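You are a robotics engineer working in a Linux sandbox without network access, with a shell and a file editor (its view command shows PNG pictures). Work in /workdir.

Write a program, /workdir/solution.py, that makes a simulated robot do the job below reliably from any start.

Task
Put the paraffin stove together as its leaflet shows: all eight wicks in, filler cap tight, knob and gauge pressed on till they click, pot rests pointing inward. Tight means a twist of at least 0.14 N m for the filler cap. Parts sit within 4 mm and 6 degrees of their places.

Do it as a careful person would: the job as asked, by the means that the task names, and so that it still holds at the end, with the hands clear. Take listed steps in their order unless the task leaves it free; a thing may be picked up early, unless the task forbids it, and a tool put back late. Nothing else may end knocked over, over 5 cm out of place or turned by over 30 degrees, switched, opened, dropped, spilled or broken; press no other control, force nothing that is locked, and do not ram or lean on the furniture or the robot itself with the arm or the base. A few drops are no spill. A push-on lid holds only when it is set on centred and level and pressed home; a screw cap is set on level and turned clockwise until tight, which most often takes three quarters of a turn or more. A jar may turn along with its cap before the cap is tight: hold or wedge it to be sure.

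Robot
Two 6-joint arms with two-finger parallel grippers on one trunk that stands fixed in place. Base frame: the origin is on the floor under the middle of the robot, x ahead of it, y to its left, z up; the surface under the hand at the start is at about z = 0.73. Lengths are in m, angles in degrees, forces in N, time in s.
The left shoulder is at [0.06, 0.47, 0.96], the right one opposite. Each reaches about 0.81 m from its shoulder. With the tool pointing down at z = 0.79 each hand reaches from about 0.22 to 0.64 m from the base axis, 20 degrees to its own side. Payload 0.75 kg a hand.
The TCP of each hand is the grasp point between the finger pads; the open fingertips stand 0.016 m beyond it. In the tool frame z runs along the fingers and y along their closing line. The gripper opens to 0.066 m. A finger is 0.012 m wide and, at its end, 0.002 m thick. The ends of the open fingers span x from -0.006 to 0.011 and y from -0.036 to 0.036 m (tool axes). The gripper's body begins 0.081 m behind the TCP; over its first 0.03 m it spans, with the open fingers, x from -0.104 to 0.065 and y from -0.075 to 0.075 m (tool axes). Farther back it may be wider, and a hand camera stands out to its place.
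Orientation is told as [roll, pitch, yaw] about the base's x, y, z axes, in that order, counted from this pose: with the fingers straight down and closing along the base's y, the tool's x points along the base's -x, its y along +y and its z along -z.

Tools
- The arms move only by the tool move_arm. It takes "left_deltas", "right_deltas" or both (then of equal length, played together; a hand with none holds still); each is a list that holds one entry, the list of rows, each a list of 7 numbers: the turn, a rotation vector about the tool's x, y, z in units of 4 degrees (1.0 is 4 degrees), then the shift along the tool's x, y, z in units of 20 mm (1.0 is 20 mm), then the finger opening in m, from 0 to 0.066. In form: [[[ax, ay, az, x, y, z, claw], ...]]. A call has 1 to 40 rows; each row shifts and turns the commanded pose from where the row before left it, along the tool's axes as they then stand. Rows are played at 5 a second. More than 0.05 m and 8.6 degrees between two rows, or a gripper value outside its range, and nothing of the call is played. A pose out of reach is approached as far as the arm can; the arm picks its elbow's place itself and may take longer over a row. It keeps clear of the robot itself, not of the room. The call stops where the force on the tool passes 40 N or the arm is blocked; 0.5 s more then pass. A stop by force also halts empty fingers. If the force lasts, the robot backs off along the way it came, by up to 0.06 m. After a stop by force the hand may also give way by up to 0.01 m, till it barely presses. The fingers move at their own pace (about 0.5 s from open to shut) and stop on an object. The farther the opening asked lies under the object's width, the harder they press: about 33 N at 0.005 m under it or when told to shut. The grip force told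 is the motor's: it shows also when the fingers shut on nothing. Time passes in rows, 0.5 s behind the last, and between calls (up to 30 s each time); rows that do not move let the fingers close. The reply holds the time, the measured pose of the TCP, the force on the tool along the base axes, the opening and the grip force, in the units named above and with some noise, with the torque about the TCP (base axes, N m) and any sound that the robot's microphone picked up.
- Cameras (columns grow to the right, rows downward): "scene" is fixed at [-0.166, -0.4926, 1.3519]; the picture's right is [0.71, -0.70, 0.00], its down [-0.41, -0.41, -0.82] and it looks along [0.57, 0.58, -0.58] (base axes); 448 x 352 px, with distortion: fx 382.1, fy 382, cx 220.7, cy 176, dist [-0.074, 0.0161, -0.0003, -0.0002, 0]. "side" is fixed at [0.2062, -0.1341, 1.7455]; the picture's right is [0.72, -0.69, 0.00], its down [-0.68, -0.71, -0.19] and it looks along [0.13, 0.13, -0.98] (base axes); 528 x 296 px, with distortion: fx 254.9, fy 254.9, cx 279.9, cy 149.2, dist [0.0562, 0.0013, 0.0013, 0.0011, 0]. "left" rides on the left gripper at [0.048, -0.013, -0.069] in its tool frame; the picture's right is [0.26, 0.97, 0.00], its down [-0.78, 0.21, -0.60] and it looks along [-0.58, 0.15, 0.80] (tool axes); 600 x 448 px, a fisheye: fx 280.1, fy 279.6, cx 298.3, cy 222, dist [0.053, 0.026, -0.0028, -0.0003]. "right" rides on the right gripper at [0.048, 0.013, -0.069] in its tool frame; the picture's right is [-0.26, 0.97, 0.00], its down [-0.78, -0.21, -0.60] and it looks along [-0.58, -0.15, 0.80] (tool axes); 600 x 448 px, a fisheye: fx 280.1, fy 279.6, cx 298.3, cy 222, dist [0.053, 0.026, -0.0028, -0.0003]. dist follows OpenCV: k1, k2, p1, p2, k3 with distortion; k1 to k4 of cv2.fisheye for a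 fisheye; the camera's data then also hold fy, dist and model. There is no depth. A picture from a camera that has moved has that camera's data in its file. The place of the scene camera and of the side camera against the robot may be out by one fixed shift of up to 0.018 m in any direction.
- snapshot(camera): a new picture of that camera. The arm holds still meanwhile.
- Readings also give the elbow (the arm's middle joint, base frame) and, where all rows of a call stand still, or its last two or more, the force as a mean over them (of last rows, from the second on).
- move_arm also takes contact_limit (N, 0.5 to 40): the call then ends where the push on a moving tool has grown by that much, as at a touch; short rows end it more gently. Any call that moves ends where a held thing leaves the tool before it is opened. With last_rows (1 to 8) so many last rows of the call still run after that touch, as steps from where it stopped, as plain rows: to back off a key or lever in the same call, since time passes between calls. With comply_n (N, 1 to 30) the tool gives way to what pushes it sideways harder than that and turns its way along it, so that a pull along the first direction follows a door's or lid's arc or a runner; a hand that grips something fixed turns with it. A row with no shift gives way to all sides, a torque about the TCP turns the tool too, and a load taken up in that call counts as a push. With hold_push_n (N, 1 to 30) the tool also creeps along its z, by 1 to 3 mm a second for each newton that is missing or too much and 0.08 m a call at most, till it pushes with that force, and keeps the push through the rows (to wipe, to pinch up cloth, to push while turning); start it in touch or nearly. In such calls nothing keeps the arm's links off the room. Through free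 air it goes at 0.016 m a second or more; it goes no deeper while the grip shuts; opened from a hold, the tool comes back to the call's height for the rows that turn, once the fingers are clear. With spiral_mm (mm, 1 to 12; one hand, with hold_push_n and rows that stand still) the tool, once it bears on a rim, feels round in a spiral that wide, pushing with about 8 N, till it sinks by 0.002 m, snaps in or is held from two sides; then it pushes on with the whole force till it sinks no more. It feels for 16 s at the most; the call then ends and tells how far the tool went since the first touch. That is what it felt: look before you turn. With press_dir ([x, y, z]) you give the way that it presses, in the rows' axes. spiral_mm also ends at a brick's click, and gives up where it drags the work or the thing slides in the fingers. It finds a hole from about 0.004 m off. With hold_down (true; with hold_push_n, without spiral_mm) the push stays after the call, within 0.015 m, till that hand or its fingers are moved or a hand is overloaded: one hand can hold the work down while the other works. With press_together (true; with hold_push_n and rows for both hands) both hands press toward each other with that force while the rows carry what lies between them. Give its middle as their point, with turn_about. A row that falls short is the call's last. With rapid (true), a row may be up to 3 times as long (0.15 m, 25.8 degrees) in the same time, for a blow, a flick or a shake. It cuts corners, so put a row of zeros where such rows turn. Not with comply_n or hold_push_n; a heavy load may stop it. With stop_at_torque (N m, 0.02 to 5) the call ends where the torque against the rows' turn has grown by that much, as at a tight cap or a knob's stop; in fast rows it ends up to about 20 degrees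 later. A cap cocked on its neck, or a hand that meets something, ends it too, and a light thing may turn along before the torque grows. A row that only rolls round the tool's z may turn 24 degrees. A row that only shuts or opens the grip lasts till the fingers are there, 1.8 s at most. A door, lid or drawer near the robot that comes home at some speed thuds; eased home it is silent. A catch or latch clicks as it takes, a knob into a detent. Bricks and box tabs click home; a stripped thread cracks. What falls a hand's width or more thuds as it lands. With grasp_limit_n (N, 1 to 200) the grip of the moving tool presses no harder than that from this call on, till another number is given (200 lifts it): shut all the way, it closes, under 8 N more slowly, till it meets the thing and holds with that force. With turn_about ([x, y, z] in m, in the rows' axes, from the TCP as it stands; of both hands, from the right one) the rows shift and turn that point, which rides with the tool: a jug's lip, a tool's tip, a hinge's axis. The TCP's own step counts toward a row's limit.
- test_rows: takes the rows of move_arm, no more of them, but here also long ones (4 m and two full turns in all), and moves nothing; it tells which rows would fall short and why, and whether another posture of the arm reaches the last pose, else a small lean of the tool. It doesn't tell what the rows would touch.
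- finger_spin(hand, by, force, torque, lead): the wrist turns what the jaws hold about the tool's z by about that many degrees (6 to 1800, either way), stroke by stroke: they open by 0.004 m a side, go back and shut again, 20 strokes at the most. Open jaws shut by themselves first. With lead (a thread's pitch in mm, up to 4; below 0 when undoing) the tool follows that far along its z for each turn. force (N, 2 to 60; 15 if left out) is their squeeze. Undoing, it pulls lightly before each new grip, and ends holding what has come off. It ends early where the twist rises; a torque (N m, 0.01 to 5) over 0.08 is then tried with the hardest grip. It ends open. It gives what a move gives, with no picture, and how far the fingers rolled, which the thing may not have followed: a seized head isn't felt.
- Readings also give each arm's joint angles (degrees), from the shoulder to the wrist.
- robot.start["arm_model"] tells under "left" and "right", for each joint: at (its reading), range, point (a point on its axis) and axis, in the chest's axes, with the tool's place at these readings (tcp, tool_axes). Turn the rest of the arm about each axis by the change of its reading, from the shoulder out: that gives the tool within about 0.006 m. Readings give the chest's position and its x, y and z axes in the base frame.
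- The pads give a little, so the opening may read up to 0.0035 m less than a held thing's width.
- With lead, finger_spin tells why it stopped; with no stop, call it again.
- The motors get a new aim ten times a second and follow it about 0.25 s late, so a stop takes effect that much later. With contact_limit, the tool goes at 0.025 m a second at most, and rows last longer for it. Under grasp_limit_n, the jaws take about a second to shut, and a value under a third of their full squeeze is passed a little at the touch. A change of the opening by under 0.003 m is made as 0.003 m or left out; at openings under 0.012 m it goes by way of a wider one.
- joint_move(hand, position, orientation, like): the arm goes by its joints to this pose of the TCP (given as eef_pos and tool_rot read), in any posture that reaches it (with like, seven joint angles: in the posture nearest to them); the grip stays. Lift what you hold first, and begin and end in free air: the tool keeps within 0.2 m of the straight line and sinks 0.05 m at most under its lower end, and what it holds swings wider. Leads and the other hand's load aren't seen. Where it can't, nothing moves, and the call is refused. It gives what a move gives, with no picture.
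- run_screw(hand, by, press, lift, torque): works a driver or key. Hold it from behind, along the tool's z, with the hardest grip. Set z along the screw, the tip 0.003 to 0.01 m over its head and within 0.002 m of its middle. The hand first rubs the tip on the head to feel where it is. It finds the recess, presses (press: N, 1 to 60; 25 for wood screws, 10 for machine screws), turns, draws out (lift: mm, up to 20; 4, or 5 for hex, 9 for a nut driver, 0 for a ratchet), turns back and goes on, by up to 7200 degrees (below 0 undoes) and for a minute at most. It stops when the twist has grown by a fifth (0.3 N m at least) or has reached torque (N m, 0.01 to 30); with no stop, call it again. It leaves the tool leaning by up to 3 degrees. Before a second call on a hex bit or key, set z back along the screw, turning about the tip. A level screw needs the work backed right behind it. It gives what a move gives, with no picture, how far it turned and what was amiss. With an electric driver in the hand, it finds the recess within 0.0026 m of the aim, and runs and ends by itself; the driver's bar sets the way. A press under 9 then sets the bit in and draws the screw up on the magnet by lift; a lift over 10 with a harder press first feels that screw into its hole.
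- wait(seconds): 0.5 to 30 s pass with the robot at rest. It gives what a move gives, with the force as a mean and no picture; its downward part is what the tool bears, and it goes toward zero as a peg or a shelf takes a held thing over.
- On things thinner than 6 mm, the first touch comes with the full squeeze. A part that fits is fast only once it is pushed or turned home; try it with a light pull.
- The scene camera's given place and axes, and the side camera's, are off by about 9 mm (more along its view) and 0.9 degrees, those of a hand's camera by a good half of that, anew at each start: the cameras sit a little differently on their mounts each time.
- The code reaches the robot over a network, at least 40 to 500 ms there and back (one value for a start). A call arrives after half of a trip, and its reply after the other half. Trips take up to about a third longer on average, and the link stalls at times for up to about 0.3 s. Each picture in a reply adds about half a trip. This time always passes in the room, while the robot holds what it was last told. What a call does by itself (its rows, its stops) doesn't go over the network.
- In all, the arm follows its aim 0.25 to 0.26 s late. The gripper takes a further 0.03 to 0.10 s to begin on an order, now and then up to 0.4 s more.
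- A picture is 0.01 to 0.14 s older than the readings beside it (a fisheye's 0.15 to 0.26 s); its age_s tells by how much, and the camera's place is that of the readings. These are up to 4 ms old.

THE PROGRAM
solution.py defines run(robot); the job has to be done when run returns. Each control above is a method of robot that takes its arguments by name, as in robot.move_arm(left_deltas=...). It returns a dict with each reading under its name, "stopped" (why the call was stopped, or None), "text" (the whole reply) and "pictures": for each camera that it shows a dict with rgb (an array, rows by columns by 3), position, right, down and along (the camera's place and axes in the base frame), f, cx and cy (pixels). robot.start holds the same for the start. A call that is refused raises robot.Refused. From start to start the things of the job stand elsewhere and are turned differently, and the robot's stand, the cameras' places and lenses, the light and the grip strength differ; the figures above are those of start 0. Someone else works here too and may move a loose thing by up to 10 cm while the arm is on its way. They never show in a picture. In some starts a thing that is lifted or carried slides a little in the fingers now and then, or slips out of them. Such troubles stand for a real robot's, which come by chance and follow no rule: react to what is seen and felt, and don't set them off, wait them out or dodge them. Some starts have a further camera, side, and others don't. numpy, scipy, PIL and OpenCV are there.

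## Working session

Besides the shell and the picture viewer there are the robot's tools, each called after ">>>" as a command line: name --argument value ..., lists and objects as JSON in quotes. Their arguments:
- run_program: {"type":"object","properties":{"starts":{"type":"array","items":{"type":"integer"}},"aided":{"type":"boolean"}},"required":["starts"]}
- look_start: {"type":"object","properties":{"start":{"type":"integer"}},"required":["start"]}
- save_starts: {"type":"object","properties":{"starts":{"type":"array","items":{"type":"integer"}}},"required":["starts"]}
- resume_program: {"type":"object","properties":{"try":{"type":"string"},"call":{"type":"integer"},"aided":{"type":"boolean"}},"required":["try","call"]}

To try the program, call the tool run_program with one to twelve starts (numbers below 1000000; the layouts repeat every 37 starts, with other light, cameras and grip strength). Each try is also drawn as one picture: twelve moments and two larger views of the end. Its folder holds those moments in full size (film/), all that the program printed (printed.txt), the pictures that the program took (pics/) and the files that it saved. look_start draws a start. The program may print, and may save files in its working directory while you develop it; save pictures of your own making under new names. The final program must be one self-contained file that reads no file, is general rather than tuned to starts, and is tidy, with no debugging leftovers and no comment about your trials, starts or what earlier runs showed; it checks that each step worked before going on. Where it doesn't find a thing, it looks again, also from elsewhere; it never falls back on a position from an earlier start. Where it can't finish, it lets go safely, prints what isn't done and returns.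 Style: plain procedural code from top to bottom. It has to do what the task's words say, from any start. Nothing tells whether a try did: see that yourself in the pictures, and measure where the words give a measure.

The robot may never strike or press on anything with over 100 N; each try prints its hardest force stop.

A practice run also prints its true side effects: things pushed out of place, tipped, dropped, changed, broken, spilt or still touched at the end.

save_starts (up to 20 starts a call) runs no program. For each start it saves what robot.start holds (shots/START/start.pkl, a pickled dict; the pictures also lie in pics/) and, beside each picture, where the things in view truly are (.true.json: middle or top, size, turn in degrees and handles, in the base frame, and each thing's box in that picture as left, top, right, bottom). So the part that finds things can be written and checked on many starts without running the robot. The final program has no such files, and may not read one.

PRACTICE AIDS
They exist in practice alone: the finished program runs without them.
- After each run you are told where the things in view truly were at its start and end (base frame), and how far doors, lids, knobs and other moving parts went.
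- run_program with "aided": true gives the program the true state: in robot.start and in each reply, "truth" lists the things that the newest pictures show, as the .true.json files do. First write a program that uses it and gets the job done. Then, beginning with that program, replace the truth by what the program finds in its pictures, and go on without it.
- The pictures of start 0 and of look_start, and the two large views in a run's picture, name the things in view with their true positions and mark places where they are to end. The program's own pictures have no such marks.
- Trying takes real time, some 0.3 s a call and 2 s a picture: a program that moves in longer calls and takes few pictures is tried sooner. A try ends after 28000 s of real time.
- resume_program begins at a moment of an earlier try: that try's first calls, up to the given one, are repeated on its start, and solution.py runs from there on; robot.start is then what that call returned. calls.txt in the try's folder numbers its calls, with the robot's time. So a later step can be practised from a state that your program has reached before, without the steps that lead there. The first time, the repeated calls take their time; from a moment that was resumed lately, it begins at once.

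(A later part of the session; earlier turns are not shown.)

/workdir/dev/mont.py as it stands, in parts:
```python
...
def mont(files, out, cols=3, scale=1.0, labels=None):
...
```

>>> run_program --starts '[17,28,4,21,24,3]' --aided true

```text
start 17: the program ran to its end; ended at 200 s after 186 calls; force stops 0; side effects: none; picture: runs/008_start17/film.png
truly, at the start (base frame, m): stove tank middle [0.464, 0.076, 0.78], turned 87.0 degrees; stove wick middle [0.398, -0.101, 0.767], turned -16.0 degrees; stove wick middle [0.433, -0.11, 0.767], turned -16.0 degrees; stove wick middle [0.388, -0.135, 0.767], turned -16.0 degrees; stove wick middle [0.423, -0.145, 0.767], turned -16.0 degrees; stove wick middle [0.379, -0.17, 0.767], turned -16.0 degrees; stove wick middle [0.413, -0.18, 0.767], turned -16.0 degrees; stove wick middle [0.369, -0.205, 0.767], turned -16.0 degrees; stove wick middle [0.404, -0.214, 0.767], turned -16.0 degrees; inner sleeve middle [0.262, 0.328, 0.767], turned -1.0 degrees; outer sleeve middle [0.412, 0.379, 0.764], turned -133.0 degrees; heat shield middle [0.611, 0.297, 0.774], turned 169.0 degrees; flame spreader middle [0.311, 0.245, 0.743], turned -13.0 degrees; pot rest middle [0.505, -0.133, 0.819], turned -75.0 degrees; pot rest middle [0.546, -0.121, 0.819], turned -75.0 degrees; pot rest middle [0.586, -0.11, 0.819], turned -75.0 degrees
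truly, at the end (base frame, m): stove tank middle [0.464, 0.076, 0.78], turned 87.0 degrees; stove wick middle [0.398, -0.101, 0.767], turned -16.0 degrees; stove wick middle [0.433, -0.11, 0.767], turned -16.0 degrees; stove wick middle [0.388, -0.135, 0.767], turned -16.0 degrees; stove wick middle [0.423, -0.145, 0.767], turned -16.0 degrees; stove wick middle [0.379, -0.17, 0.767], turned -16.0 degrees; stove wick middle [0.413, -0.18, 0.767], turned -16.0 degrees; stove wick middle [0.369, -0.205, 0.767], turned -16.0 degrees; stove wick middle [0.404, -0.214, 0.767], turned -16.0 degrees; inner sleeve middle [0.262, 0.328, 0.767], turned -1.0 degrees; outer sleeve middle [0.412, 0.379, 0.764], turned -133.0 degrees; heat shield middle [0.611, 0.297, 0.774], turned 169.0 degrees; flame spreader middle [0.311, 0.245, 0.743], turned -13.0 degrees; pot rest middle [0.505, -0.133, 0.819], turned -75.0 degrees; pot rest middle [0.546, -0.121, 0.819], turned -75.0 degrees; pot rest middle [0.586, -0.11, 0.819], turned -75.0 degrees

start 28: the program ran to its end; ended at 188 s after 186 calls; force stops 0; side effects: none; picture: runs/008_start28/film.png
truly, at the start (base frame, m): stove tank middle [0.466, -0.071, 0.78], turned -90.0 degrees; stove wick middle [0.309, -0.25, 0.767], turned 9.0 degrees; stove wick middle [0.344, -0.244, 0.767], turned 9.0 degrees; stove wick middle [0.314, -0.286, 0.767], turned 9.0 degrees; stove wick middle [0.35, -0.28, 0.767], turned 9.0 degrees; stove wick middle [0.32, -0.321, 0.767], turned 9.0 degrees; stove wick middle [0.356, -0.316, 0.767], turned 9.0 degrees; stove wick middle [0.326, -0.357, 0.767], turned 9.0 degrees; stove wick middle [0.361, -0.351, 0.767], turned 9.0 degrees; inner sleeve middle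 [0.297, 0.178, 0.767], turned 163.0 degrees; outer sleeve middle [0.436, 0.125, 0.764], turned -98.0 degrees; heat shield middle [0.596, 0.172, 0.774], turned 49.0 degrees; flame spreader middle [0.299, 0.091, 0.743], turned 1.0 degrees; pot rest middle [0.486, -0.298, 0.819], turned -82.0 degrees; pot rest middle [0.527, -0.293, 0.819], turned -82.0 degrees; pot rest middle [0.569, -0.287, 0.819], turned -82.0 degrees
truly, at the end (base frame, m): stove tank middle [0.466, -0.071, 0.78], turned -90.0 degrees; stove wick middle [0.309, -0.25, 0.767], turned 9.0 degrees; stove wick middle [0.344, -0.244, 0.767], turned 9.0 degrees; stove wick middle [0.314, -0.286, 0.767], turned 9.0 degrees; stove wick middle [0.35, -0.28, 0.767], turned 9.0 degrees; stove wick middle [0.32, -0.321, 0.767], turned 9.0 degrees; stove wick middle [0.356, -0.316, 0.767], turned 9.0 degrees; stove wick middle [0.326, -0.357, 0.767], turned 9.0 degrees; stove wick middle [0.361, -0.351, 0.767], turned 9.0 degrees; inner sleeve middle [0.297, 0.178, 0.767], turned 163.0 degrees; outer sleeve middle [0.436, 0.125, 0.764], turned -98.0 degrees; heat shield middle [0.596, 0.172, 0.774], turned 49.0 degrees; flame spreader middle [0.299, 0.091, 0.743], turned 1.0 degrees; pot rest middle [0.486, -0.298, 0.819], turned -82.0 degrees; pot rest middle [0.527, -0.293, 0.819], turned -82.0 degrees; pot rest middle [0.569, -0.287, 0.819], turned -82.0 degrees

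start 4: the program ran to its end; ended at 249 s after 186 calls; force stops 0; side effects: none; picture: runs/008_start4/film.png
truly, at the start (base frame, m): stove tank middle [0.489, -0.016, 0.78], turned -84.0 degrees; stove wick middle [0.295, -0.227, 0.767], turned 35.0 degrees; stove wick middle [0.324, -0.206, 0.767], turned 35.0 degrees; stove wick middle [0.316, -0.256, 0.767], turned 35.0 degrees; stove wick middle [0.345, -0.236, 0.767], turned 35.0 degrees; stove wick middle [0.337, -0.286, 0.767], turned 35.0 degrees; stove wick middle [0.366, -0.265, 0.767], turned 35.0 degrees; stove wick middle [0.357, -0.315, 0.767], turned 35.0 degrees; stove wick middle [0.387, -0.294, 0.767], turned 35.0 degrees; inner sleeve middle [0.283, 0.026, 0.767], turned -106.0 degrees; outer sleeve middle [0.45, 0.235, 0.764], turned 79.0 degrees; heat shield middle [0.592, 0.184, 0.774], turned 81.0 degrees; flame spreader middle [0.286, 0.123, 0.743], turned -177.0 degrees; pot rest middle [0.462, -0.203, 0.819], turned -101.0 degrees; pot rest middle [0.503, -0.21, 0.819], turned -101.0 degrees; pot rest middle [0.545, -0.218, 0.819], turned -101.0 degrees
truly, at the end (base frame, m): stove tank middle [0.489, -0.016, 0.78], turned -84.0 degrees; stove wick middle [0.295, -0.227, 0.767], turned 35.0 degrees; stove wick middle [0.324, -0.206, 0.767], turned 35.0 degrees; stove wick middle [0.316, -0.256, 0.767], turned 35.0 degrees; stove wick middle [0.345, -0.236, 0.767], turned 35.0 degrees; stove wick middle [0.337, -0.286, 0.767], turned 35.0 degrees; stove wick middle [0.366, -0.265, 0.767], turned 35.0 degrees; stove wick middle [0.357, -0.315, 0.767], turned 35.0 degrees; stove wick middle [0.387, -0.294, 0.767], turned 35.0 degrees; inner sleeve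 middle [0.283, 0.026, 0.767], turned -106.0 degrees; outer sleeve middle [0.45, 0.235, 0.764], turned 79.0 degrees; heat shield middle [0.592, 0.184, 0.774], turned 81.0 degrees; flame spreader middle [0.286, 0.123, 0.743], turned -177.0 degrees; pot rest middle [0.462, -0.203, 0.819], turned -101.0 degrees; pot rest middle [0.503, -0.21, 0.819], turned -101.0 degrees; pot rest middle [0.545, -0.218, 0.819], turned -101.0 degrees

start 21: the program ran to its end; ended at 194 s after 186 calls; force stops 0; side effects: none; picture: runs/008_start21/film.png
truly, at the start (base frame, m): stove tank middle [0.51, 0.071, 0.78], turned -92.0 degrees; stove wick middle [0.337, -0.069, 0.767], turned 0.0 degrees; stove wick middle [0.373, -0.069, 0.767], turned 0.0 degrees; stove wick middle [0.337, -0.105, 0.767], turned 0.0 degrees; stove wick middle [0.373, -0.105, 0.767], turned 0.0 degrees; stove wick middle [0.337, -0.141, 0.767], turned 0.0 degrees; stove wick middle [0.373, -0.141, 0.767], turned 0.0 degrees; stove wick middle [0.337, -0.177, 0.767], turned 0.0 degrees; stove wick middle [0.373, -0.177, 0.767], turned 0.0 degrees; inner sleeve middle [0.291, 0.327, 0.767], turned -18.0 degrees; outer sleeve middle [0.394, 0.29, 0.764], turned -1.0 degrees; heat shield middle [0.606, 0.312, 0.774], turned 101.0 degrees; flame spreader middle [0.308, 0.155, 0.743], turned -10.0 degrees; pot rest middle [0.43, -0.154, 0.819], turned -87.0 degrees; pot rest middle [0.472, -0.152, 0.819], turned -87.0 degrees; pot rest middle [0.514, -0.149, 0.819], turned -87.0 degrees
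truly, at the end (base frame, m): stove tank middle [0.51, 0.071, 0.78], turned -92.0 degrees; stove wick middle [0.337, -0.069, 0.767], turned 0.0 degrees; stove wick middle [0.373, -0.069, 0.767], turned 0.0 degrees; stove wick middle [0.337, -0.105, 0.767], turned 0.0 degrees; stove wick middle [0.373, -0.105, 0.767], turned 0.0 degrees; stove wick middle [0.337, -0.141, 0.767], turned 0.0 degrees; stove wick middle [0.373, -0.141, 0.767], turned 0.0 degrees; stove wick middle [0.337, -0.177, 0.767], turned 0.0 degrees; stove wick middle [0.373, -0.177, 0.767], turned 0.0 degrees; inner sleeve middle [0.291, 0.327, 0.767], turned -18.0 degrees; outer sleeve middle [0.394, 0.29, 0.764], turned -1.0 degrees; heat shield middle [0.606, 0.312, 0.774], turned 101.0 degrees; flame spreader middle [0.308, 0.155, 0.743], turned -10.0 degrees; pot rest middle [0.43, -0.154, 0.819], turned -87.0 degrees; pot rest middle [0.472, -0.152, 0.819], turned -87.0 degrees; pot rest middle [0.514, -0.149, 0.819], turned -87.0 degrees

start 24: the program ran to its end; ended at 218 s after 186 calls; force stops 0; side effects: none; picture: runs/008_start24/film.png
truly, at the start (base frame, m): stove tank middle [0.513, 0.019, 0.78], turned -88.0 degrees; stove wick middle [0.391, -0.133, 0.767], turned -5.0 degrees; stove wick middle [0.426, -0.136, 0.767], turned -5.0 degrees; stove wick middle [0.388, -0.169, 0.767], turned -5.0 degrees; stove wick middle [0.424, -0.171, 0.767], turned -5.0 degrees; stove wick middle [0.385, -0.204, 0.767], turned -5.0 degrees; stove wick middle [0.421, -0.207, 0.767], turned -5.0 degrees; stove wick middle [0.382, -0.24, 0.767], turned -5.0 degrees; stove wick middle [0.418, -0.243, 0.767], turned -5.0 degrees; inner sleeve middle [0.304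, 0.284, 0.767], turned 121.0 degrees; outer sleeve middle [0.427, 0.294, 0.764], turned 26.0 degrees; heat shield middle [0.575, 0.297, 0.774], turned -92.0 degrees; flame spreader middle [0.349, 0.127, 0.743], turned 11.0 degrees; pot rest middle [0.492, -0.177, 0.819], turned -88.0 degrees; pot rest middle [0.534, -0.175, 0.819], turned -88.0 degrees; pot rest middle [0.576, -0.174, 0.819], turned -88.0 degrees
truly, at the end (base frame, m): stove tank middle [0.513, 0.019, 0.78], turned -88.0 degrees; stove wick middle [0.391, -0.133, 0.767], turned -5.0 degrees; stove wick middle [0.426, -0.136, 0.767], turned -5.0 degrees; stove wick middle [0.388, -0.169, 0.767], turned -5.0 degrees; stove wick middle [0.424, -0.171, 0.767], turned -5.0 degrees; stove wick middle [0.385, -0.204, 0.767], turned -5.0 degrees; stove wick middle [0.421, -0.207, 0.767], turned -5.0 degrees; stove wick middle [0.382, -0.24, 0.767], turned -5.0 degrees; stove wick middle [0.418, -0.243, 0.767], turned -5.0 degrees; inner sleeve middle [0.304, 0.284, 0.767], turned 121.0 degrees; outer sleeve middle [0.427, 0.294, 0.764], turned 26.0 degrees; heat shield middle [0.575, 0.297, 0.774], turned -92.0 degrees; flame spreader middle [0.349, 0.127, 0.743], turned 11.0 degrees; pot rest middle [0.492, -0.177, 0.819], turned -88.0 degrees; pot rest middle [0.534, -0.175, 0.819], turned -88.0 degrees; pot rest middle [0.576, -0.174, 0.819], turned -88.0 degrees

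start 3: the program ran to its end; ended at 218 s after 186 calls; force stops 0; side effects: none; picture: runs/008_start3/film.png
truly, at the start (base frame, m): stove tank middle [0.522, 0.017, 0.78], turned 91.0 degrees; stove wick middle [0.285, -0.081, 0.767], turned 19.0 degrees; stove wick middle [0.319, -0.069, 0.767], turned 19.0 degrees; stove wick middle [0.297, -0.115, 0.767], turned 19.0 degrees; stove wick middle [0.331, -0.103, 0.767], turned 19.0 degrees; stove wick middle [0.309, -0.149, 0.767], turned 19.0 degrees; stove wick middle [0.343, -0.137, 0.767], turned 19.0 degrees; stove wick middle [0.321, -0.183, 0.767], turned 19.0 degrees; stove wick middle [0.355, -0.171, 0.767], turned 19.0 degrees; inner sleeve middle [0.281, 0.227, 0.767], turned 89.0 degrees; outer sleeve middle [0.43, 0.255, 0.764], turned 0.0 degrees; heat shield middle [0.592, 0.227, 0.774], turned -117.0 degrees; flame spreader middle [0.309, 0.124, 0.743], turned 160.0 degrees; pot rest middle [0.458, -0.223, 0.819], turned -70.0 degrees; pot rest middle [0.497, -0.208, 0.819], turned -70.0 degrees; pot rest middle [0.536, -0.194, 0.819], turned -70.0 degrees
truly, at the end (base frame, m): stove tank middle [0.522, 0.017, 0.78], turned 91.0 degrees; stove wick middle [0.285, -0.081, 0.767], turned 19.0 degrees; stove wick middle [0.319, -0.069, 0.767], turned 19.0 degrees; stove wick middle [0.297, -0.115, 0.767], turned 19.0 degrees; stove wick middle [0.331, -0.103, 0.767], turned 19.0 degrees; stove wick middle [0.309, -0.149, 0.767], turned 19.0 degrees; stove wick middle [0.343, -0.137, 0.767], turned 19.0 degrees; stove wick middle [0.321, -0.183, 0.767], turned 19.0 degrees; stove wick middle [0.355, -0.171, 0.767], turned 19.0 degrees; inner sleeve middle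 [0.281, 0.227, 0.767], turned 89.0 degrees; outer sleeve middle [0.43, 0.255, 0.764], turned 0.0 degrees; heat shield middle [0.592, 0.227, 0.774], turned -117.0 degrees; flame spreader middle [0.309, 0.124, 0.743], turned 160.0 degrees; pot rest middle [0.458, -0.223, 0.819], turned -70.0 degrees; pot rest middle [0.497, -0.208, 0.819], turned -70.0 degrees; pot rest middle [0.536, -0.194, 0.819], turned -70.0 degrees
```

```bash
cd /workdir; ls -la --time-style=full-iso runs/*/log.pkl runs/*/solution.py | tail -14; df -h . | tail -1
```

```text
-rw-r--r-- 1 agent agent  4153249 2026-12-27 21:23:55.095703748 +0000 runs/007_start17/log.pkl
-rw-r--r-- 1 agent agent     1292 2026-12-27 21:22:57.740133824 +0000 runs/007_start17/solution.py
-rw-r--r-- 1 agent agent 63608091 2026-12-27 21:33:10.199730285 +0000 runs/008_start17/log.pkl
-rw-r--r-- 1 agent agent     1748 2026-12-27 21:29:26.233445814 +0000 runs/008_start17/solution.py
-rw-r--r-- 1 agent agent 63608801 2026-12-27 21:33:25.087730997 +0000 runs/008_start21/log.pkl
-rw-r--r-- 1 agent agent     1748 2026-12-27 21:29:40.285858363 +0000 runs/008_start21/solution.py
-rw-r--r-- 1 agent agent 63608459 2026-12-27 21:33:24.735730980 +0000 runs/008_start24/log.pkl
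-rw-r--r-- 1 agent agent     1748 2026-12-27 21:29:26.447695313 +0000 runs/008_start24/solution.py
-rw-r--r-- 1 agent agent 63608758 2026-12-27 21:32:59.679729782 +0000 runs/008_start28/log.pkl
-rw-r--r-- 1 agent agent     1748 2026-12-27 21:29:24.746220387 +0000 runs/008_start28/solution.py
-rw-r--r-- 1 agent agent 63608413 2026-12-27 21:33:39.335731678 +0000 runs/008_start3/log.pkl
-rw-r--r-- 1 agent agent     1748 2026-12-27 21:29:39.012322085 +0000 runs/008_start3/solution.py
-rw-r--r-- 1 agent agent 63608327 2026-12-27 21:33:44.047731903 +0000 runs/008_start4/log.pkl
-rw-r--r-- 1 agent agent     1748 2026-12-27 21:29:27.041699738 +0000 runs/008_start4/solution.py
/dev/vda        252G  2.2G   79G   3% /
```

```bash
cd /workdir; ls; ls dev runs; cat dev/kin.py dev/lib.py dev/cam.py dev/mont.py
```

```text
dev
pics
runs
shots
solution.py
start0
v
dev:
__pycache__
cam.py
geo1.pkl
geo1.py
kin.py
lib.py
mont.py
sweep.py

runs:
002_start1
004_start0
005_start19
006_start6
007_start17
008_start17
008_start21
008_start24
008_start28
008_start3
008_start4
import numpy as np
from scipy.spatial.transform import Rotation as Rot
R0=np.diag([-1.,1,-1])
def rx(a): return Rot.from_euler('x',a,degrees=True).as_matrix()
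def ry(a): return Rot.from_euler('y',a,degrees=True).as_matrix()
def rz(a): return Rot.from_euler('z',a,degrees=True).as_matrix()
def rpy(r): return Rot.from_euler('xyz',r,degrees=True).as_matrix()@R0
def to_rpy(R): return Rot.from_matrix(R@R0).as_euler('xyz',degrees=True)
SH={'left':np.array([0.06,0.47,0.96]),'right':np.array([0.06,-0.47,0.96])}
SG={'left':-1,'right':1}
TOOL=np.array([[0,0,1.],[0,1,0],[-1,0,0]])  # tool axes with all wrist joints at zero
def fk(h,q):
    s=SG[h]
    R=rz(s*q[0])@ry(q[1]); p=SH[h]+R@np.array([0.06,0,0.3])
    R=R@ry(q[3]-90); p=p+R@np.array([0.3,0,0])
    R=R@rx(s*q[4])@ry(q[5])@rx(s*q[6]); p=p+R@np.array([0.2,0,0])
    return p,R@TOOL
if __name__=='__main__':
    import pickle
    for s in range(4):
        st=pickle.load(open(f'/workdir/shots/{s}/start.pkl','rb'))
        for h in SH:
            m=st['arm_model'][h]
            p,R=fk(h,m['at'])
            print(h,np.round(p-st[h+'_eef_pos'],4),np.round(to_rpy(R)-st[h+'_tool_rot'],2), np.round(R.T-np.array(m['tool_axes']),3).max())
            c=st['pictures'][h]
            Rt=np.array(m['tool_axes']).T
            print('  cam',np.round(Rt.T@(c['position']-st[h+'_eef_pos']),4),np.round(Rt.T@c['right'],4),np.round(Rt.T@c['down'],4),np.round(Rt.T@c['along'],4),c['f'],c['fy'],c['cx'],c['cy'],c['dist'],c['rgb'].shape)
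import numpy as np, time, pickle, cv2
from kin import *
def ik(h,p,R):
    s=SG[h]; w=p-0.2*R[:,2]-SH[h]
    az=np.degrees(np.arctan2(w[1],w[0])); r=np.hypot(w[0],w[1]); d=np.linalg.norm(w)
    a,b=np.hypot(0.06,0.3),0.3
    if d>a+b: return None,d
    el=np.degrees(np.arctan2(w[2],r))
    up=el+np.degrees(np.arccos((a*a+d*d-b*b)/(2*a*d))); fo=el-np.degrees(np.arccos((b*b+d*d-a*a)/(2*b*d)))
    q2=90-up-11.31; q4=90-q2-fo
    W=(rz(az)@ry(-fo)).T@R@TOOL.T
    e=Rot.from_matrix(W).as_euler('XYX',degrees=True)
    return np.array([s*az,q2,0,q4,s*e[0],e[1],s*e[2]]),d
def rows(p0,Ra,p1,Rb,grip,step=0.03,ang=6):
    rv=Rot.from_matrix(Ra.T@Rb).as_rotvec()
    n=int(max(1,np.ceil(np.linalg.norm(p1-p0)/step),np.ceil(np.degrees(np.linalg.norm(rv))/ang)))
    out=[];R=Ra
    for i in range(n):
        d=R.T@((p1-p0)/n)
        out.append([*(np.degrees(rv/n)/4),*(d/0.02),grip])
        R=R@Rot.from_rotvec(rv/n).as_matrix()
    return [[float(x) for x in r] for r in out]
def lean(h,p,deg,roll=0):
    v=np.array(p[:2])-SH[h][:2]; az=np.degrees(np.arctan2(v[1],v[0]))
    return rz(az)@ry(-deg)@R0@rz(roll)
class Bot:
    def __init__(s,robot):
        s.r=robot; st=robot.start; s.last=st
        s.cmd={h:(np.array(st[h+'_eef_pos']),rpy(st[h+'_tool_rot'])) for h in SH}
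        s.g={h:0.066 for h in SH}; s.log=[]
    def pose(s,h): return np.array(s.last[h+'_eef_pos']),rpy(s.last[h+'_tool_rot'])
    def go(s,h,p,R=None,g=None,step=0.03,ang=6,hold=0,quiet=False,**kw):
        p=np.array(p,float)
        if R is None: R=s.cmd[h][1]
        elif np.ndim(R)==1: R=rpy(R)
        if g is not None: s.g[h]=g
        q,d=ik(h,p,R)
        if q is None: print('UNREACHABLE',h,p,d); return None
        rw=rows(*s.cmd[h],p,R,s.g[h],step,ang)+[[0,0,0,0,0,0,s.g[h]]]*hold
        while rw:
            rep=s.r.move_arm(**{h+'_deltas':[rw[:40]]},**kw); rw=rw[40:]
            if rep['stopped']: break
        s.cmd[h]=(p,R); s.last=rep
        s.log.append(dict(kind='go',h=h,p=p,R=R,q=q,rep=rep))
        pm,Rm=s.pose(h)
        if not quiet: print('GO',h,np.round(p,4),'d%.3f'%d,'err',np.round((pm-p)*1000,1),np.round(np.degrees(Rot.from_matrix(Rm@R.T).as_rotvec()),1),'dq',np.round(np.array(rep[h+'_joint angles'])-q,1),'F',rep[h+'_wrist_force'],rep[h+'_ft_torque'],'w',rep[h+'_grip_width'],rep[h+'_grip_force'],rep['stopped'] or '')
        return rep
    def snap(s,c):
        r=s.r.snapshot(camera=c); s.log.append(dict(kind='snap',c=c,pic=r['pictures'][c],rep=s.last,truth=r.get('truth'))); return r['pictures'][c]
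    def save(s): pickle.dump(s.log,open('log.pkl','wb'))
import numpy as np, cv2
from scipy.spatial.transform import Rotation as Rot
def T_of(R,p):
    T=np.eye(4);T[:3,:3]=R;T[:3,3]=p;return T
def inv(T): return T_of(T[:3,:3].T,-T[:3,:3].T@T[:3,3])
def app(T,P): return np.asarray(P)@T[:3,:3].T+T[:3,3]
def cam_T(pic):
    R=np.array([pic['right'],pic['down'],pic['along']]).T
    u,_,vt=np.linalg.svd(R); return T_of(u@vt,pic['position'])
def proj(pic,C):
    C=np.asarray(C,float); k=pic['dist']
    if pic['model']=='fisheye':
        r=np.hypot(C[...,0],C[...,1])+1e-12; t=np.arctan2(r,C[...,2]); t2=t*t
        s=t*(1+t2*(k[0]+t2*(k[1]+t2*(k[2]+t2*k[3]))))/r
        x,y=C[...,0]*s,C[...,1]*s
    else:
        x,y=C[...,0]/C[...,2],C[...,1]/C[...,2]; r2=x*x+y*y; s=1+r2*(k[0]+r2*(k[1]+r2*k[4]))
        x,y=x*s+2*k[2]*x*y+k[3]*(r2+2*x*x),y*s+k[2]*(r2+2*y*y)+2*k[3]*x*y
    return np.stack([pic['cx']+pic['f']*x,pic['cy']+pic['fy']*y],-1)
def rays(pic,uv):
    uv=np.asarray(uv,float);k=pic['dist']
    x=(uv[...,0]-pic['cx'])/pic['f'];y=(uv[...,1]-pic['cy'])/pic['fy'];d=np.hypot(x,y)+1e-12;t=d.copy()
    for _ in range(8):
        t2=t*t;t=t-(t*(1+t2*(k[0]+t2*(k[1]+t2*(k[2]+t2*k[3]))))-d)/(1+t2*(3*k[0]+t2*(5*k[1]+t2*(7*k[2]+t2*9*k[3]))))
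    return np.stack([x/d*np.sin(t),y/d*np.sin(t),np.cos(t)],-1)
def rectify(pic,T,c,z,half,res):
    g=np.arange(-half,half,res)+res/2
    X,Y=np.meshgrid(-g,-g,indexing='ij')
    P=np.stack([c[0]+X,c[1]+Y,np.full_like(X,z)],-1)
    uv=proj(pic,app(inv(T),P)).astype(np.float32)
    return cv2.remap(pic['rgb'],uv[...,0],uv[...,1],cv2.INTER_CUBIC)
import sys, cv2, numpy as np
def mont(files, out, cols=3, scale=1.0, labels=None):
    ims=[]
    for i,f in enumerate(files):
        im=cv2.imread(f) if isinstance(f,str) else f
        im=cv2.resize(im,None,fx=scale,fy=scale,interpolation=cv2.INTER_CUBIC if scale>1 else cv2.INTER_AREA)
        lab = labels[i] if labels else (f[-28:] if isinstance(f,str) else str(i))
        cv2.putText(im,lab,(3,14),cv2.FONT_HERSHEY_SIMPLEX,0.45,(0,255,255),1,cv2.LINE_AA)
        ims.append(im)
    h=max(i.shape[0] for i in ims); w=max(i.shape[1] for i in ims)
    rows=(len(ims)+cols-1)//cols
    M=np.zeros((rows*h,cols*w,3),np.uint8)
    for i,im in enumerate(ims):
        M[(i//cols)*h:(i//cols)*h+im.shape[0],(i%cols)*w:(i%cols)*w+im.shape[1]]=im
    cv2.imwrite(out,M)
if __name__=='__main__':
    mont(sys.argv[4:],sys.argv[1],int(sys.argv[2]),float(sys.argv[3]))
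```

```bash
cd /workdir; cat dev/geo1.py; cat solution.py
```

```text
import sys; sys.path.insert(0,'/workdir/dev')
import pickle
from cam import *
from kin import rz
from mont import mont
from scipy.optimize import least_squares
from scipy import ndimage as ndi
L=[l for l in pickle.load(open('runs/006_start6/log.pkl','rb')) if l['kind']=='snap']
idx=[5,6,7,8,9,10,11,12,13,14,15,16,17,18,19,20,21,22,23,24,29,30]
TT=T_of(rz(-90),[0.505,0.135,0.73])
def chans(rgb):
    f=rgb.astype(np.float32); s=f.sum(-1)+30
    return dict(brass=(f[...,0]+f[...,1]*0.6-1.6*f[...,2])/s,green=(2*f[...,1]-f[...,0]-f[...,2])/s,red=(f[...,0]-f[...,1])/s,lum=np.log(s)*0.5,ngreen=-(2*f[...,1]-f[...,0]-f[...,2])/s,dark=-np.log(s)*0.5,rgb=f)
G=dict(rt=0.034,ro=0.0065,zp=0.092,rim=0.0645,zr=0.099,rs=0.0835,ws=0.0085,zs=0.095,wi=0.006,
  dx=0.068,dr=0.0175,zd=0.055,wx=0.068,wr=0.0175,nx=0.068,nr=0.009,zn=0.07,no=0.012,zo=0.07,sr=0.0035,zk=0.069)
def circ(c,r,z,n,a0=0,a1=2*np.pi):
    a=a0+(a1-a0)*(np.arange(n)+0.5)/n; o=np.stack([np.cos(a),np.sin(a),0*a],-1)
    return np.array([c[0],c[1],z])+r*o,np.stack([-o[:,1],o[:,0],0*a],-1),o
def model(g,eye):
    E=[]
    for k in range(8):
        a=np.radians(22.5+45*k); c=g['rt']*np.array([np.cos(a),np.sin(a)])
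        b=np.arctan2(eye[1]-c[1],eye[0]-c[0])
        E.append((*circ(c,g['ro'],0.1,10,b+np.pi/2,b+1.5*np.pi),'brass','tt'))
        E.append((*circ(c,g['ro'],g['zp'],10,b-np.pi/2+.2,b+.5*np.pi-.2),'brass','tb'))
    b=np.arctan2(eye[1],eye[0]); d=np.hypot(eye[0],eye[1]); half=np.arccos(min(1,0.066/d)) if d>0.066 else 0
    E.append((*circ((0,0),g['rim'],g['zr'],60,b+half+0.1,b+2*np.pi-half-0.1),'ngreen','rim'))
    E.append((*circ((-g['dx'],-g['dx']),g['dr'],g['zd'],24),'red','red'))
    E.append((*circ((g['wx'],g['wx']),g['wr'],g['zd'],24),'ngreen','white'))
    P,D,O=circ((g['nx'],-g['nx']),g['nr'],g['zn'],20); E.append((P,D,-O,'brass','neck'))
    c=(g['nx'],-g['nx']); b=np.arctan2(eye[1]-c[1],eye[0]-c[0])
    E.append((*circ(c,g['no'],g['zd'],10,b-np.pi/2+.2,b+.5*np.pi-.2),'red','nb'))
    c=(-g['dx'],-g['dx']); b=np.arctan2(eye[1]-c[1],eye[0]-c[0])
    P,D,O=circ(c,g['sr'],g['zk'],6,b+np.pi/2,b+1.5*np.pi); E.append((P,D,-O,'red','sp'))
    for k in range(4):
        R=rz(90*k); c=R@[g['rs'],0,0]
        for j in range(4):
            o=rz(90*j)[:,0]; t=rz(90*j)[:,1]; s=np.linspace(-0.0045,0.0045,4)[:,None]
            far=o@(eye-rz(90*k)@[0.0835,0,0])<0
            if far: E.append((c+o*g['ws']+s*t+[0,0,g['zs']],t+0*s,o+0*s,'rgb','so'))
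            else: E.append((c+o*g['wi']+s*t+[0,0,g['zs']],t+0*s,o+0*s,'dark','si'))
    return E
def search(pic,ch,Tc,P,D,O,name,rng):
    Ti=inv(Tc); u=proj(pic,app(Ti,P)); t=proj(pic,app(Ti,P+1e-4*D))-u; t/=np.linalg.norm(t,axis=1)[:,None]+1e-12
    n=np.stack([t[:,1],-t[:,0]],-1); o=proj(pic,app(Ti,P+1e-4*O))-u; n*=np.sign((n*o).sum(1))[:,None]
    s=np.arange(-rng-1.5,rng+1.51,0.25)
    uv=(u[:,None]+s[None,:,None]*n[:,None]).astype(np.float32)
    pr=np.mean([cv2.remap(ch[name],(uv[...,0]+k*t[:,:1]).astype('f4'),(uv[...,1]+k*t[:,1:]).astype('f4'),cv2.INTER_LINEAR,borderValue=np.nan) for k in (-1,0,1)],0)
    gr=-ndi.gaussian_filter1d(pr,2.5,axis=1,order=1)*4
    if name=='rgb': gr=np.linalg.norm(gr,axis=-1)/200
    pass; gr=np.nan_to_num(gr)[:,6:-6]; s=s[6:-6]
    j=np.clip(gr.argmax(1),1,len(s)-2); i=np.arange(len(u))
    a,b,c=gr[i,j-1],gr[i,j],gr[i,j+1]
    ok=(b>=a)&(b>=c)&(b>0.02)
    off=s[j]+0.125*(a-c)/np.minimum(a-2*b+c,-1e-9)
    return u+off[:,None]*n,n,ok
def upd(T,x): return T_of(Rot.from_rotvec(x[:3]).as_matrix(),x[3:])@T
if __name__=='__main__':
    pics=[L[i]['pic'] for i in idx]; CH=[chans(p['rgb']) for p in pics]
    Ts=[inv(TT)@cam_T(p) for p in pics]
    # coarse shift by matching the ring of brass
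    for k,p in enumerate(pics):
        q=dict(p); q['rgb']=CH[k]['brass']; res=0.001
        im=rectify(q,Ts[k],(0,0),0.098,0.08,res); t=np.zeros((100,100),np.float32)
        for j in range(8):
            a=np.radians(22.5+45*j); cv2.circle(t,(int(round(49.5+34*np.cos(a))),int(round(49.5+34*np.sin(a)))),6,1,-1)
        m=cv2.matchTemplate(im,t,cv2.TM_CCOEFF); j=np.unravel_index(m.argmax(),m.shape)
        Ts[k][:3,3]+=[(j[0]-30)*res,(j[1]-30)*res,0]
    g=dict(G); keys=['rt','ro','zp','rim','zr','dx','dr','zd','wx','wr','nx','nr','zn','no','sr','zk','rs','ws','wi','zs']
    T0=[T.copy() for T in Ts]
    for it,rng in enumerate([6,6,5,4,3,3,2,2,2,1.5,1.5,1.5]):
        obs=[]
        for k,p in enumerate(pics):
            eye=Ts[k][:3,3].copy()
            o=[search(p,CH[k],Ts[k],P,D,O,nm,rng) for P,D,O,nm,_ in model(g,eye)]
            obs.append((eye,*[np.concatenate([a[i] for a in o]) for i in range(3)]))
        def res(x):
            gg=dict(g); 
            for i,kk in enumerate(keys): gg[kk]=g[kk]+x[i]*(it>1)
            out=[np.array([(gg['rt']-0.034)*1e6]),x[:len(keys)]*10]
            for k,p in enumerate(pics):
                eye,q,n,ok=obs[k]; P=np.concatenate([e[0] for e in model(gg,eye)])
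                xx=x[len(keys)+6*k:][:6]
                out.append(((proj(p,app(inv(upd(Ts[k],xx)),P))-q)*n).sum(1)[ok]); out.append(xx*10)
            return np.concatenate(out)
        from scipy.sparse import lil_matrix
        r0=res(np.zeros(len(keys)+6*len(pics))); S=lil_matrix((len(r0),len(keys)+6*len(pics))); S[:,:len(keys)]=1; a=1+len(keys)
        for k in range(len(pics)):
            m=obs[k][3].sum()+6; S[a:a+m,len(keys)+6*k:len(keys)+6*k+6]=1; a+=m
        from scipy.optimize._numdiff import approx_derivative
        x=np.zeros(S.shape[1]); J=approx_derivative(res,x,method='2-point',abs_step=1e-6,sparsity=S).toarray()
        for _ in range(10):
            r=r0+J@x; w=1/(1+(r/(0.15*rng))**2); w[0]=1; x=np.linalg.solve(J.T@(J*w[:,None]),-J.T@(w*r0))
        for i,kk in enumerate(keys): g[kk]+=x[i]*(it>1)
        Ts=[upd(Ts[k],x[len(keys)+6*k:][:6]) for k in range(len(pics))]
        if it>10: print(it,np.median(np.abs(r)).round(3),{k:float(round(g[k]*1000,2)) for k in keys})
    ims=[]
    for k,p in enumerate(pics):
        dT=Ts[k]@inv(inv(TT)@cam_T(p)); Tn=inv(TT)@cam_T(p)
        print(idx[k],np.round((TT[:3,:3]@(Ts[k][:3,3]-Tn[:3,3]))*1000,1),np.round(np.degrees(TT[:3,:3]@Rot.from_matrix(dT[:3,:3]).as_rotvec()),2),L[idx[k]]['rep']['left_joint angles'])
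        if idx[k] in (13,19,20,24):
            im=cv2.resize(p['rgb'][...,::-1],None,fx=3,fy=3,interpolation=cv2.INTER_CUBIC)
            U=[]
            for e in model(g,Ts[k][:3,3]):
                for u in proj(p,app(inv(Ts[k]),e[0])): cv2.circle(im,tuple(((u+0.5)*3-0.5).round().astype(int)),1,(255,0,0),-1)
            c=(proj(p,app(inv(Ts[k]),[0,0,0.085]))*3).astype(int); x0=np.clip(c[0]-450,0,900); y0=np.clip(c[1]-370,0,1344-740)
            ims.append(im[y0:y0+740,x0:x0+900][::-1,::-1].copy())
    mont(ims,'v/a.png',2,1)
    pickle.dump((idx,Ts,g),open('dev/geo1.pkl','wb'))
import sys; sys.path.insert(0,'/workdir/dev')
from lib import *
from cam import *
def run(robot):
    b=Bot(robot); rng=np.random.default_rng(1)
    T=[t for t in robot.start['truth'] if t['name']=='stove tank'][0]
    c=np.array(T['centre'])*[1,1,0]+[0,0,0.83]
    b.log.append(dict(kind='start',T=T))
    for h,o in (('left','right'),('right','left')):
        b.go(o,[0.25,SH[o][1]*0.8,1.05],[0,0,0],quiet=True)
        b.go(h,[0.40,SH[h][1]*0.5,1.05],[0,-50,0],quiet=True)
        for g in (0.045,0.028,0.012,0.0,0.066):
            b.go(h,b.cmd[h][0],g=g,hold=4,quiet=True); b.snap(h); b.log[-1]['tag']='fing'
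        P=[]
        while len(P)<22:
            p=c+[rng.uniform(-0.2,0.04),rng.uniform(-0.15,0.15),rng.uniform(0.12,0.2)]
            if p[0]>0.56: continue
            v=p-SH[h]; az=np.degrees(np.arctan2(v[1],v[0])); da=rng.uniform(-60,60)
            R=rz(az+da)@ry(-rng.uniform(0,40))@rz(-da)@R0@rz(rng.uniform(-130,130))
            q,d=ik(h,p,R)
            if q is None or d>0.595 or abs(q[6])>150 or q[5]<25: continue
            C=R.T@(c-p)-[0.048,0,-0.069]
            a=np.degrees(np.arctan2(-C[0],C[2])); e=np.degrees(np.arctan2(C[1],np.hypot(C[0],C[2])))
            if not(12<a<30 and abs(e)<25 and np.linalg.norm(C)<0.3): continue
            P.append((q[6],p,R,q))
        P.sort(key=lambda t:t[0])
        for _,p,R,q in P:
            b.go(h,p,R,hold=2,quiet=True,ang=8); b.snap(h); b.log[-1]['tag']='pose'
        _,p,R,q=min(P,key=lambda t:abs(t[0]))
        b.go(h,p,R,hold=2,quiet=True,ang=8)
        for j in (0,1,3,4,5,6):
            for d in (3,0,-3,0):
                qq=q.copy(); qq[j]+=d; b.go(h,*fk(h,qq),hold=2,quiet=True)
                if d==0: b.snap(h); b.log[-1]['tag']=f'wig{j}'
    b.save()
```

View /workdir/start0/pics/000_scene.png

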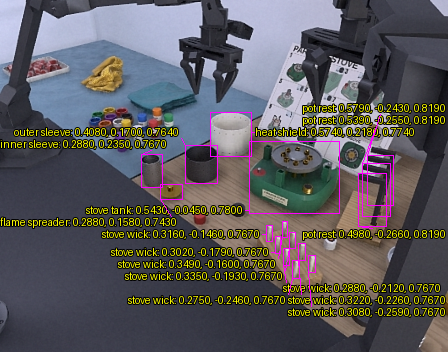

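```bash
cd /workdir; cat > dev/show.py <<'E'
import sys,pickle; sys.path.insert(0,'/workdir/dev')
from mont import mont
L=[l for l in pickle.load(open(sys.argv[1],'rb')) if l['kind']=='snap']
idx=eval(sys.argv[2])
mont([L[i]['pic']['rgb'][...,::-1].copy() for i in idx],'v/a.png',int(sys.argv[3]),float(sys.argv[4]),[f"{i} {L[i].get('tag','')}" for i in idx])
E
python3 dev/show.py runs/008_start17/log.pkl "[0,1,2,3,5,8,12,16,20,25,45,55]" 4 0.75; cat shots/0/pics/000_side.true.json | head -c 2500
```

```text
{"time_s": 0.0, "things": [{"name": "stove tank", "centre": [0.543, -0.045, 0.78], "size": [0.204, 0.204, 0.1], "yaw": -81.0, "tilt": 0, "foot_top_z": [0.73, 0.83], "box": [294, 92, 356, 153]}, {"name": "stove wick", "centre": [0.316, -0.146, 0.767], "size": [0.008, 0.008, 0.062], "yaw": -22.0, "tilt": 0, "foot_top_z": [0.736, 0.798]}, {"name": "stove wick", "centre": [0.349, -0.16, 0.767], "size": [0.008, 0.008, 0.062], "yaw": -22.0, "tilt": 0, "foot_top_z": [0.736, 0.798]}, {"name": "stove wick", "centre": [0.302, -0.179, 0.767], "size": [0.008, 0.008, 0.062], "yaw": -22.0, "tilt": 0, "foot_top_z": [0.736, 0.798]}, {"name": "stove wick", "centre": [0.335, -0.193, 0.767], "size": [0.008, 0.008, 0.062], "yaw": -22.0, "tilt": 0, "foot_top_z": [0.736, 0.798]}, {"name": "stove wick", "centre": [0.288, -0.212, 0.767], "size": [0.008, 0.008, 0.062], "yaw": -22.0, "tilt": 0, "foot_top_z": [0.736, 0.798]}, {"name": "stove wick", "centre": [0.322, -0.226, 0.767], "size": [0.008, 0.008, 0.062], "yaw": -22.0, "tilt": 0, "foot_top_z": [0.736, 0.798]}, {"name": "stove wick", "centre": [0.275, -0.246, 0.767], "size": [0.008, 0.008, 0.062], "yaw": -22.0, "tilt": 0, "foot_top_z": [0.736, 0.798]}, {"name": "stove wick", "centre": [0.308, -0.259, 0.767], "size": [0.008, 0.008, 0.062],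 "yaw": -22.0, "tilt": 0, "foot_top_z": [0.736, 0.798]}, {"name": "inner sleeve", "centre": [0.288, 0.235, 0.767], "size": [0.051, 0.051, 0.074], "yaw": -102.0, "tilt": 0, "foot_top_z": [0.73, 0.804], "box": [221, 106, 237, 124]}, {"name": "outer sleeve", "centre": [0.408, 0.17, 0.764], "size": [0.089, 0.089, 0.068], "yaw": 109.0, "tilt": 0, "foot_top_z": [0.73, 0.798], "box": [251, 105, 274, 120]}, {"name": "heat shield", "centre": [0.574, 0.218, 0.774], "size": [0.121, 0.121, 0.088], "yaw": -134.0, "tilt": 0, "foot_top_z": [0.73, 0.818], "box": [269, 52, 300, 90]}, {"name": "flame spreader", "centre": [0.288, 0.158, 0.743], "size": [0.058, 0.058, 0.026], "yaw": -2.0, "tilt": 0, "foot_top_z": [0.73, 0.756], "box": [236, 124, 251, 138]}, {"name": "pot rest", "centre": [0.498, -0.266, 0.819], "size": [0.055, 0.01, 0.148], "yaw": -75.0, "tilt": 3, "foot_top_z": [0.744, 0.894], "box": [360, 160, 373, 167]}, {"name": "pot rest", "centre": [0.539, -0.255, 0.819], "size": [0.055, 0.01, 0.148], "yaw": -75.0, "tilt": 3, "foot_top_z": [0.744, 0.894], "box": [366, 149, 378, 165]}, {"name": "pot rest", "centre": [0.579, -0.243, 0.819], "size": [0.055, 0.01, 0.148], "yaw": -75.0, "tilt": 3, "foot_top_z": 
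```

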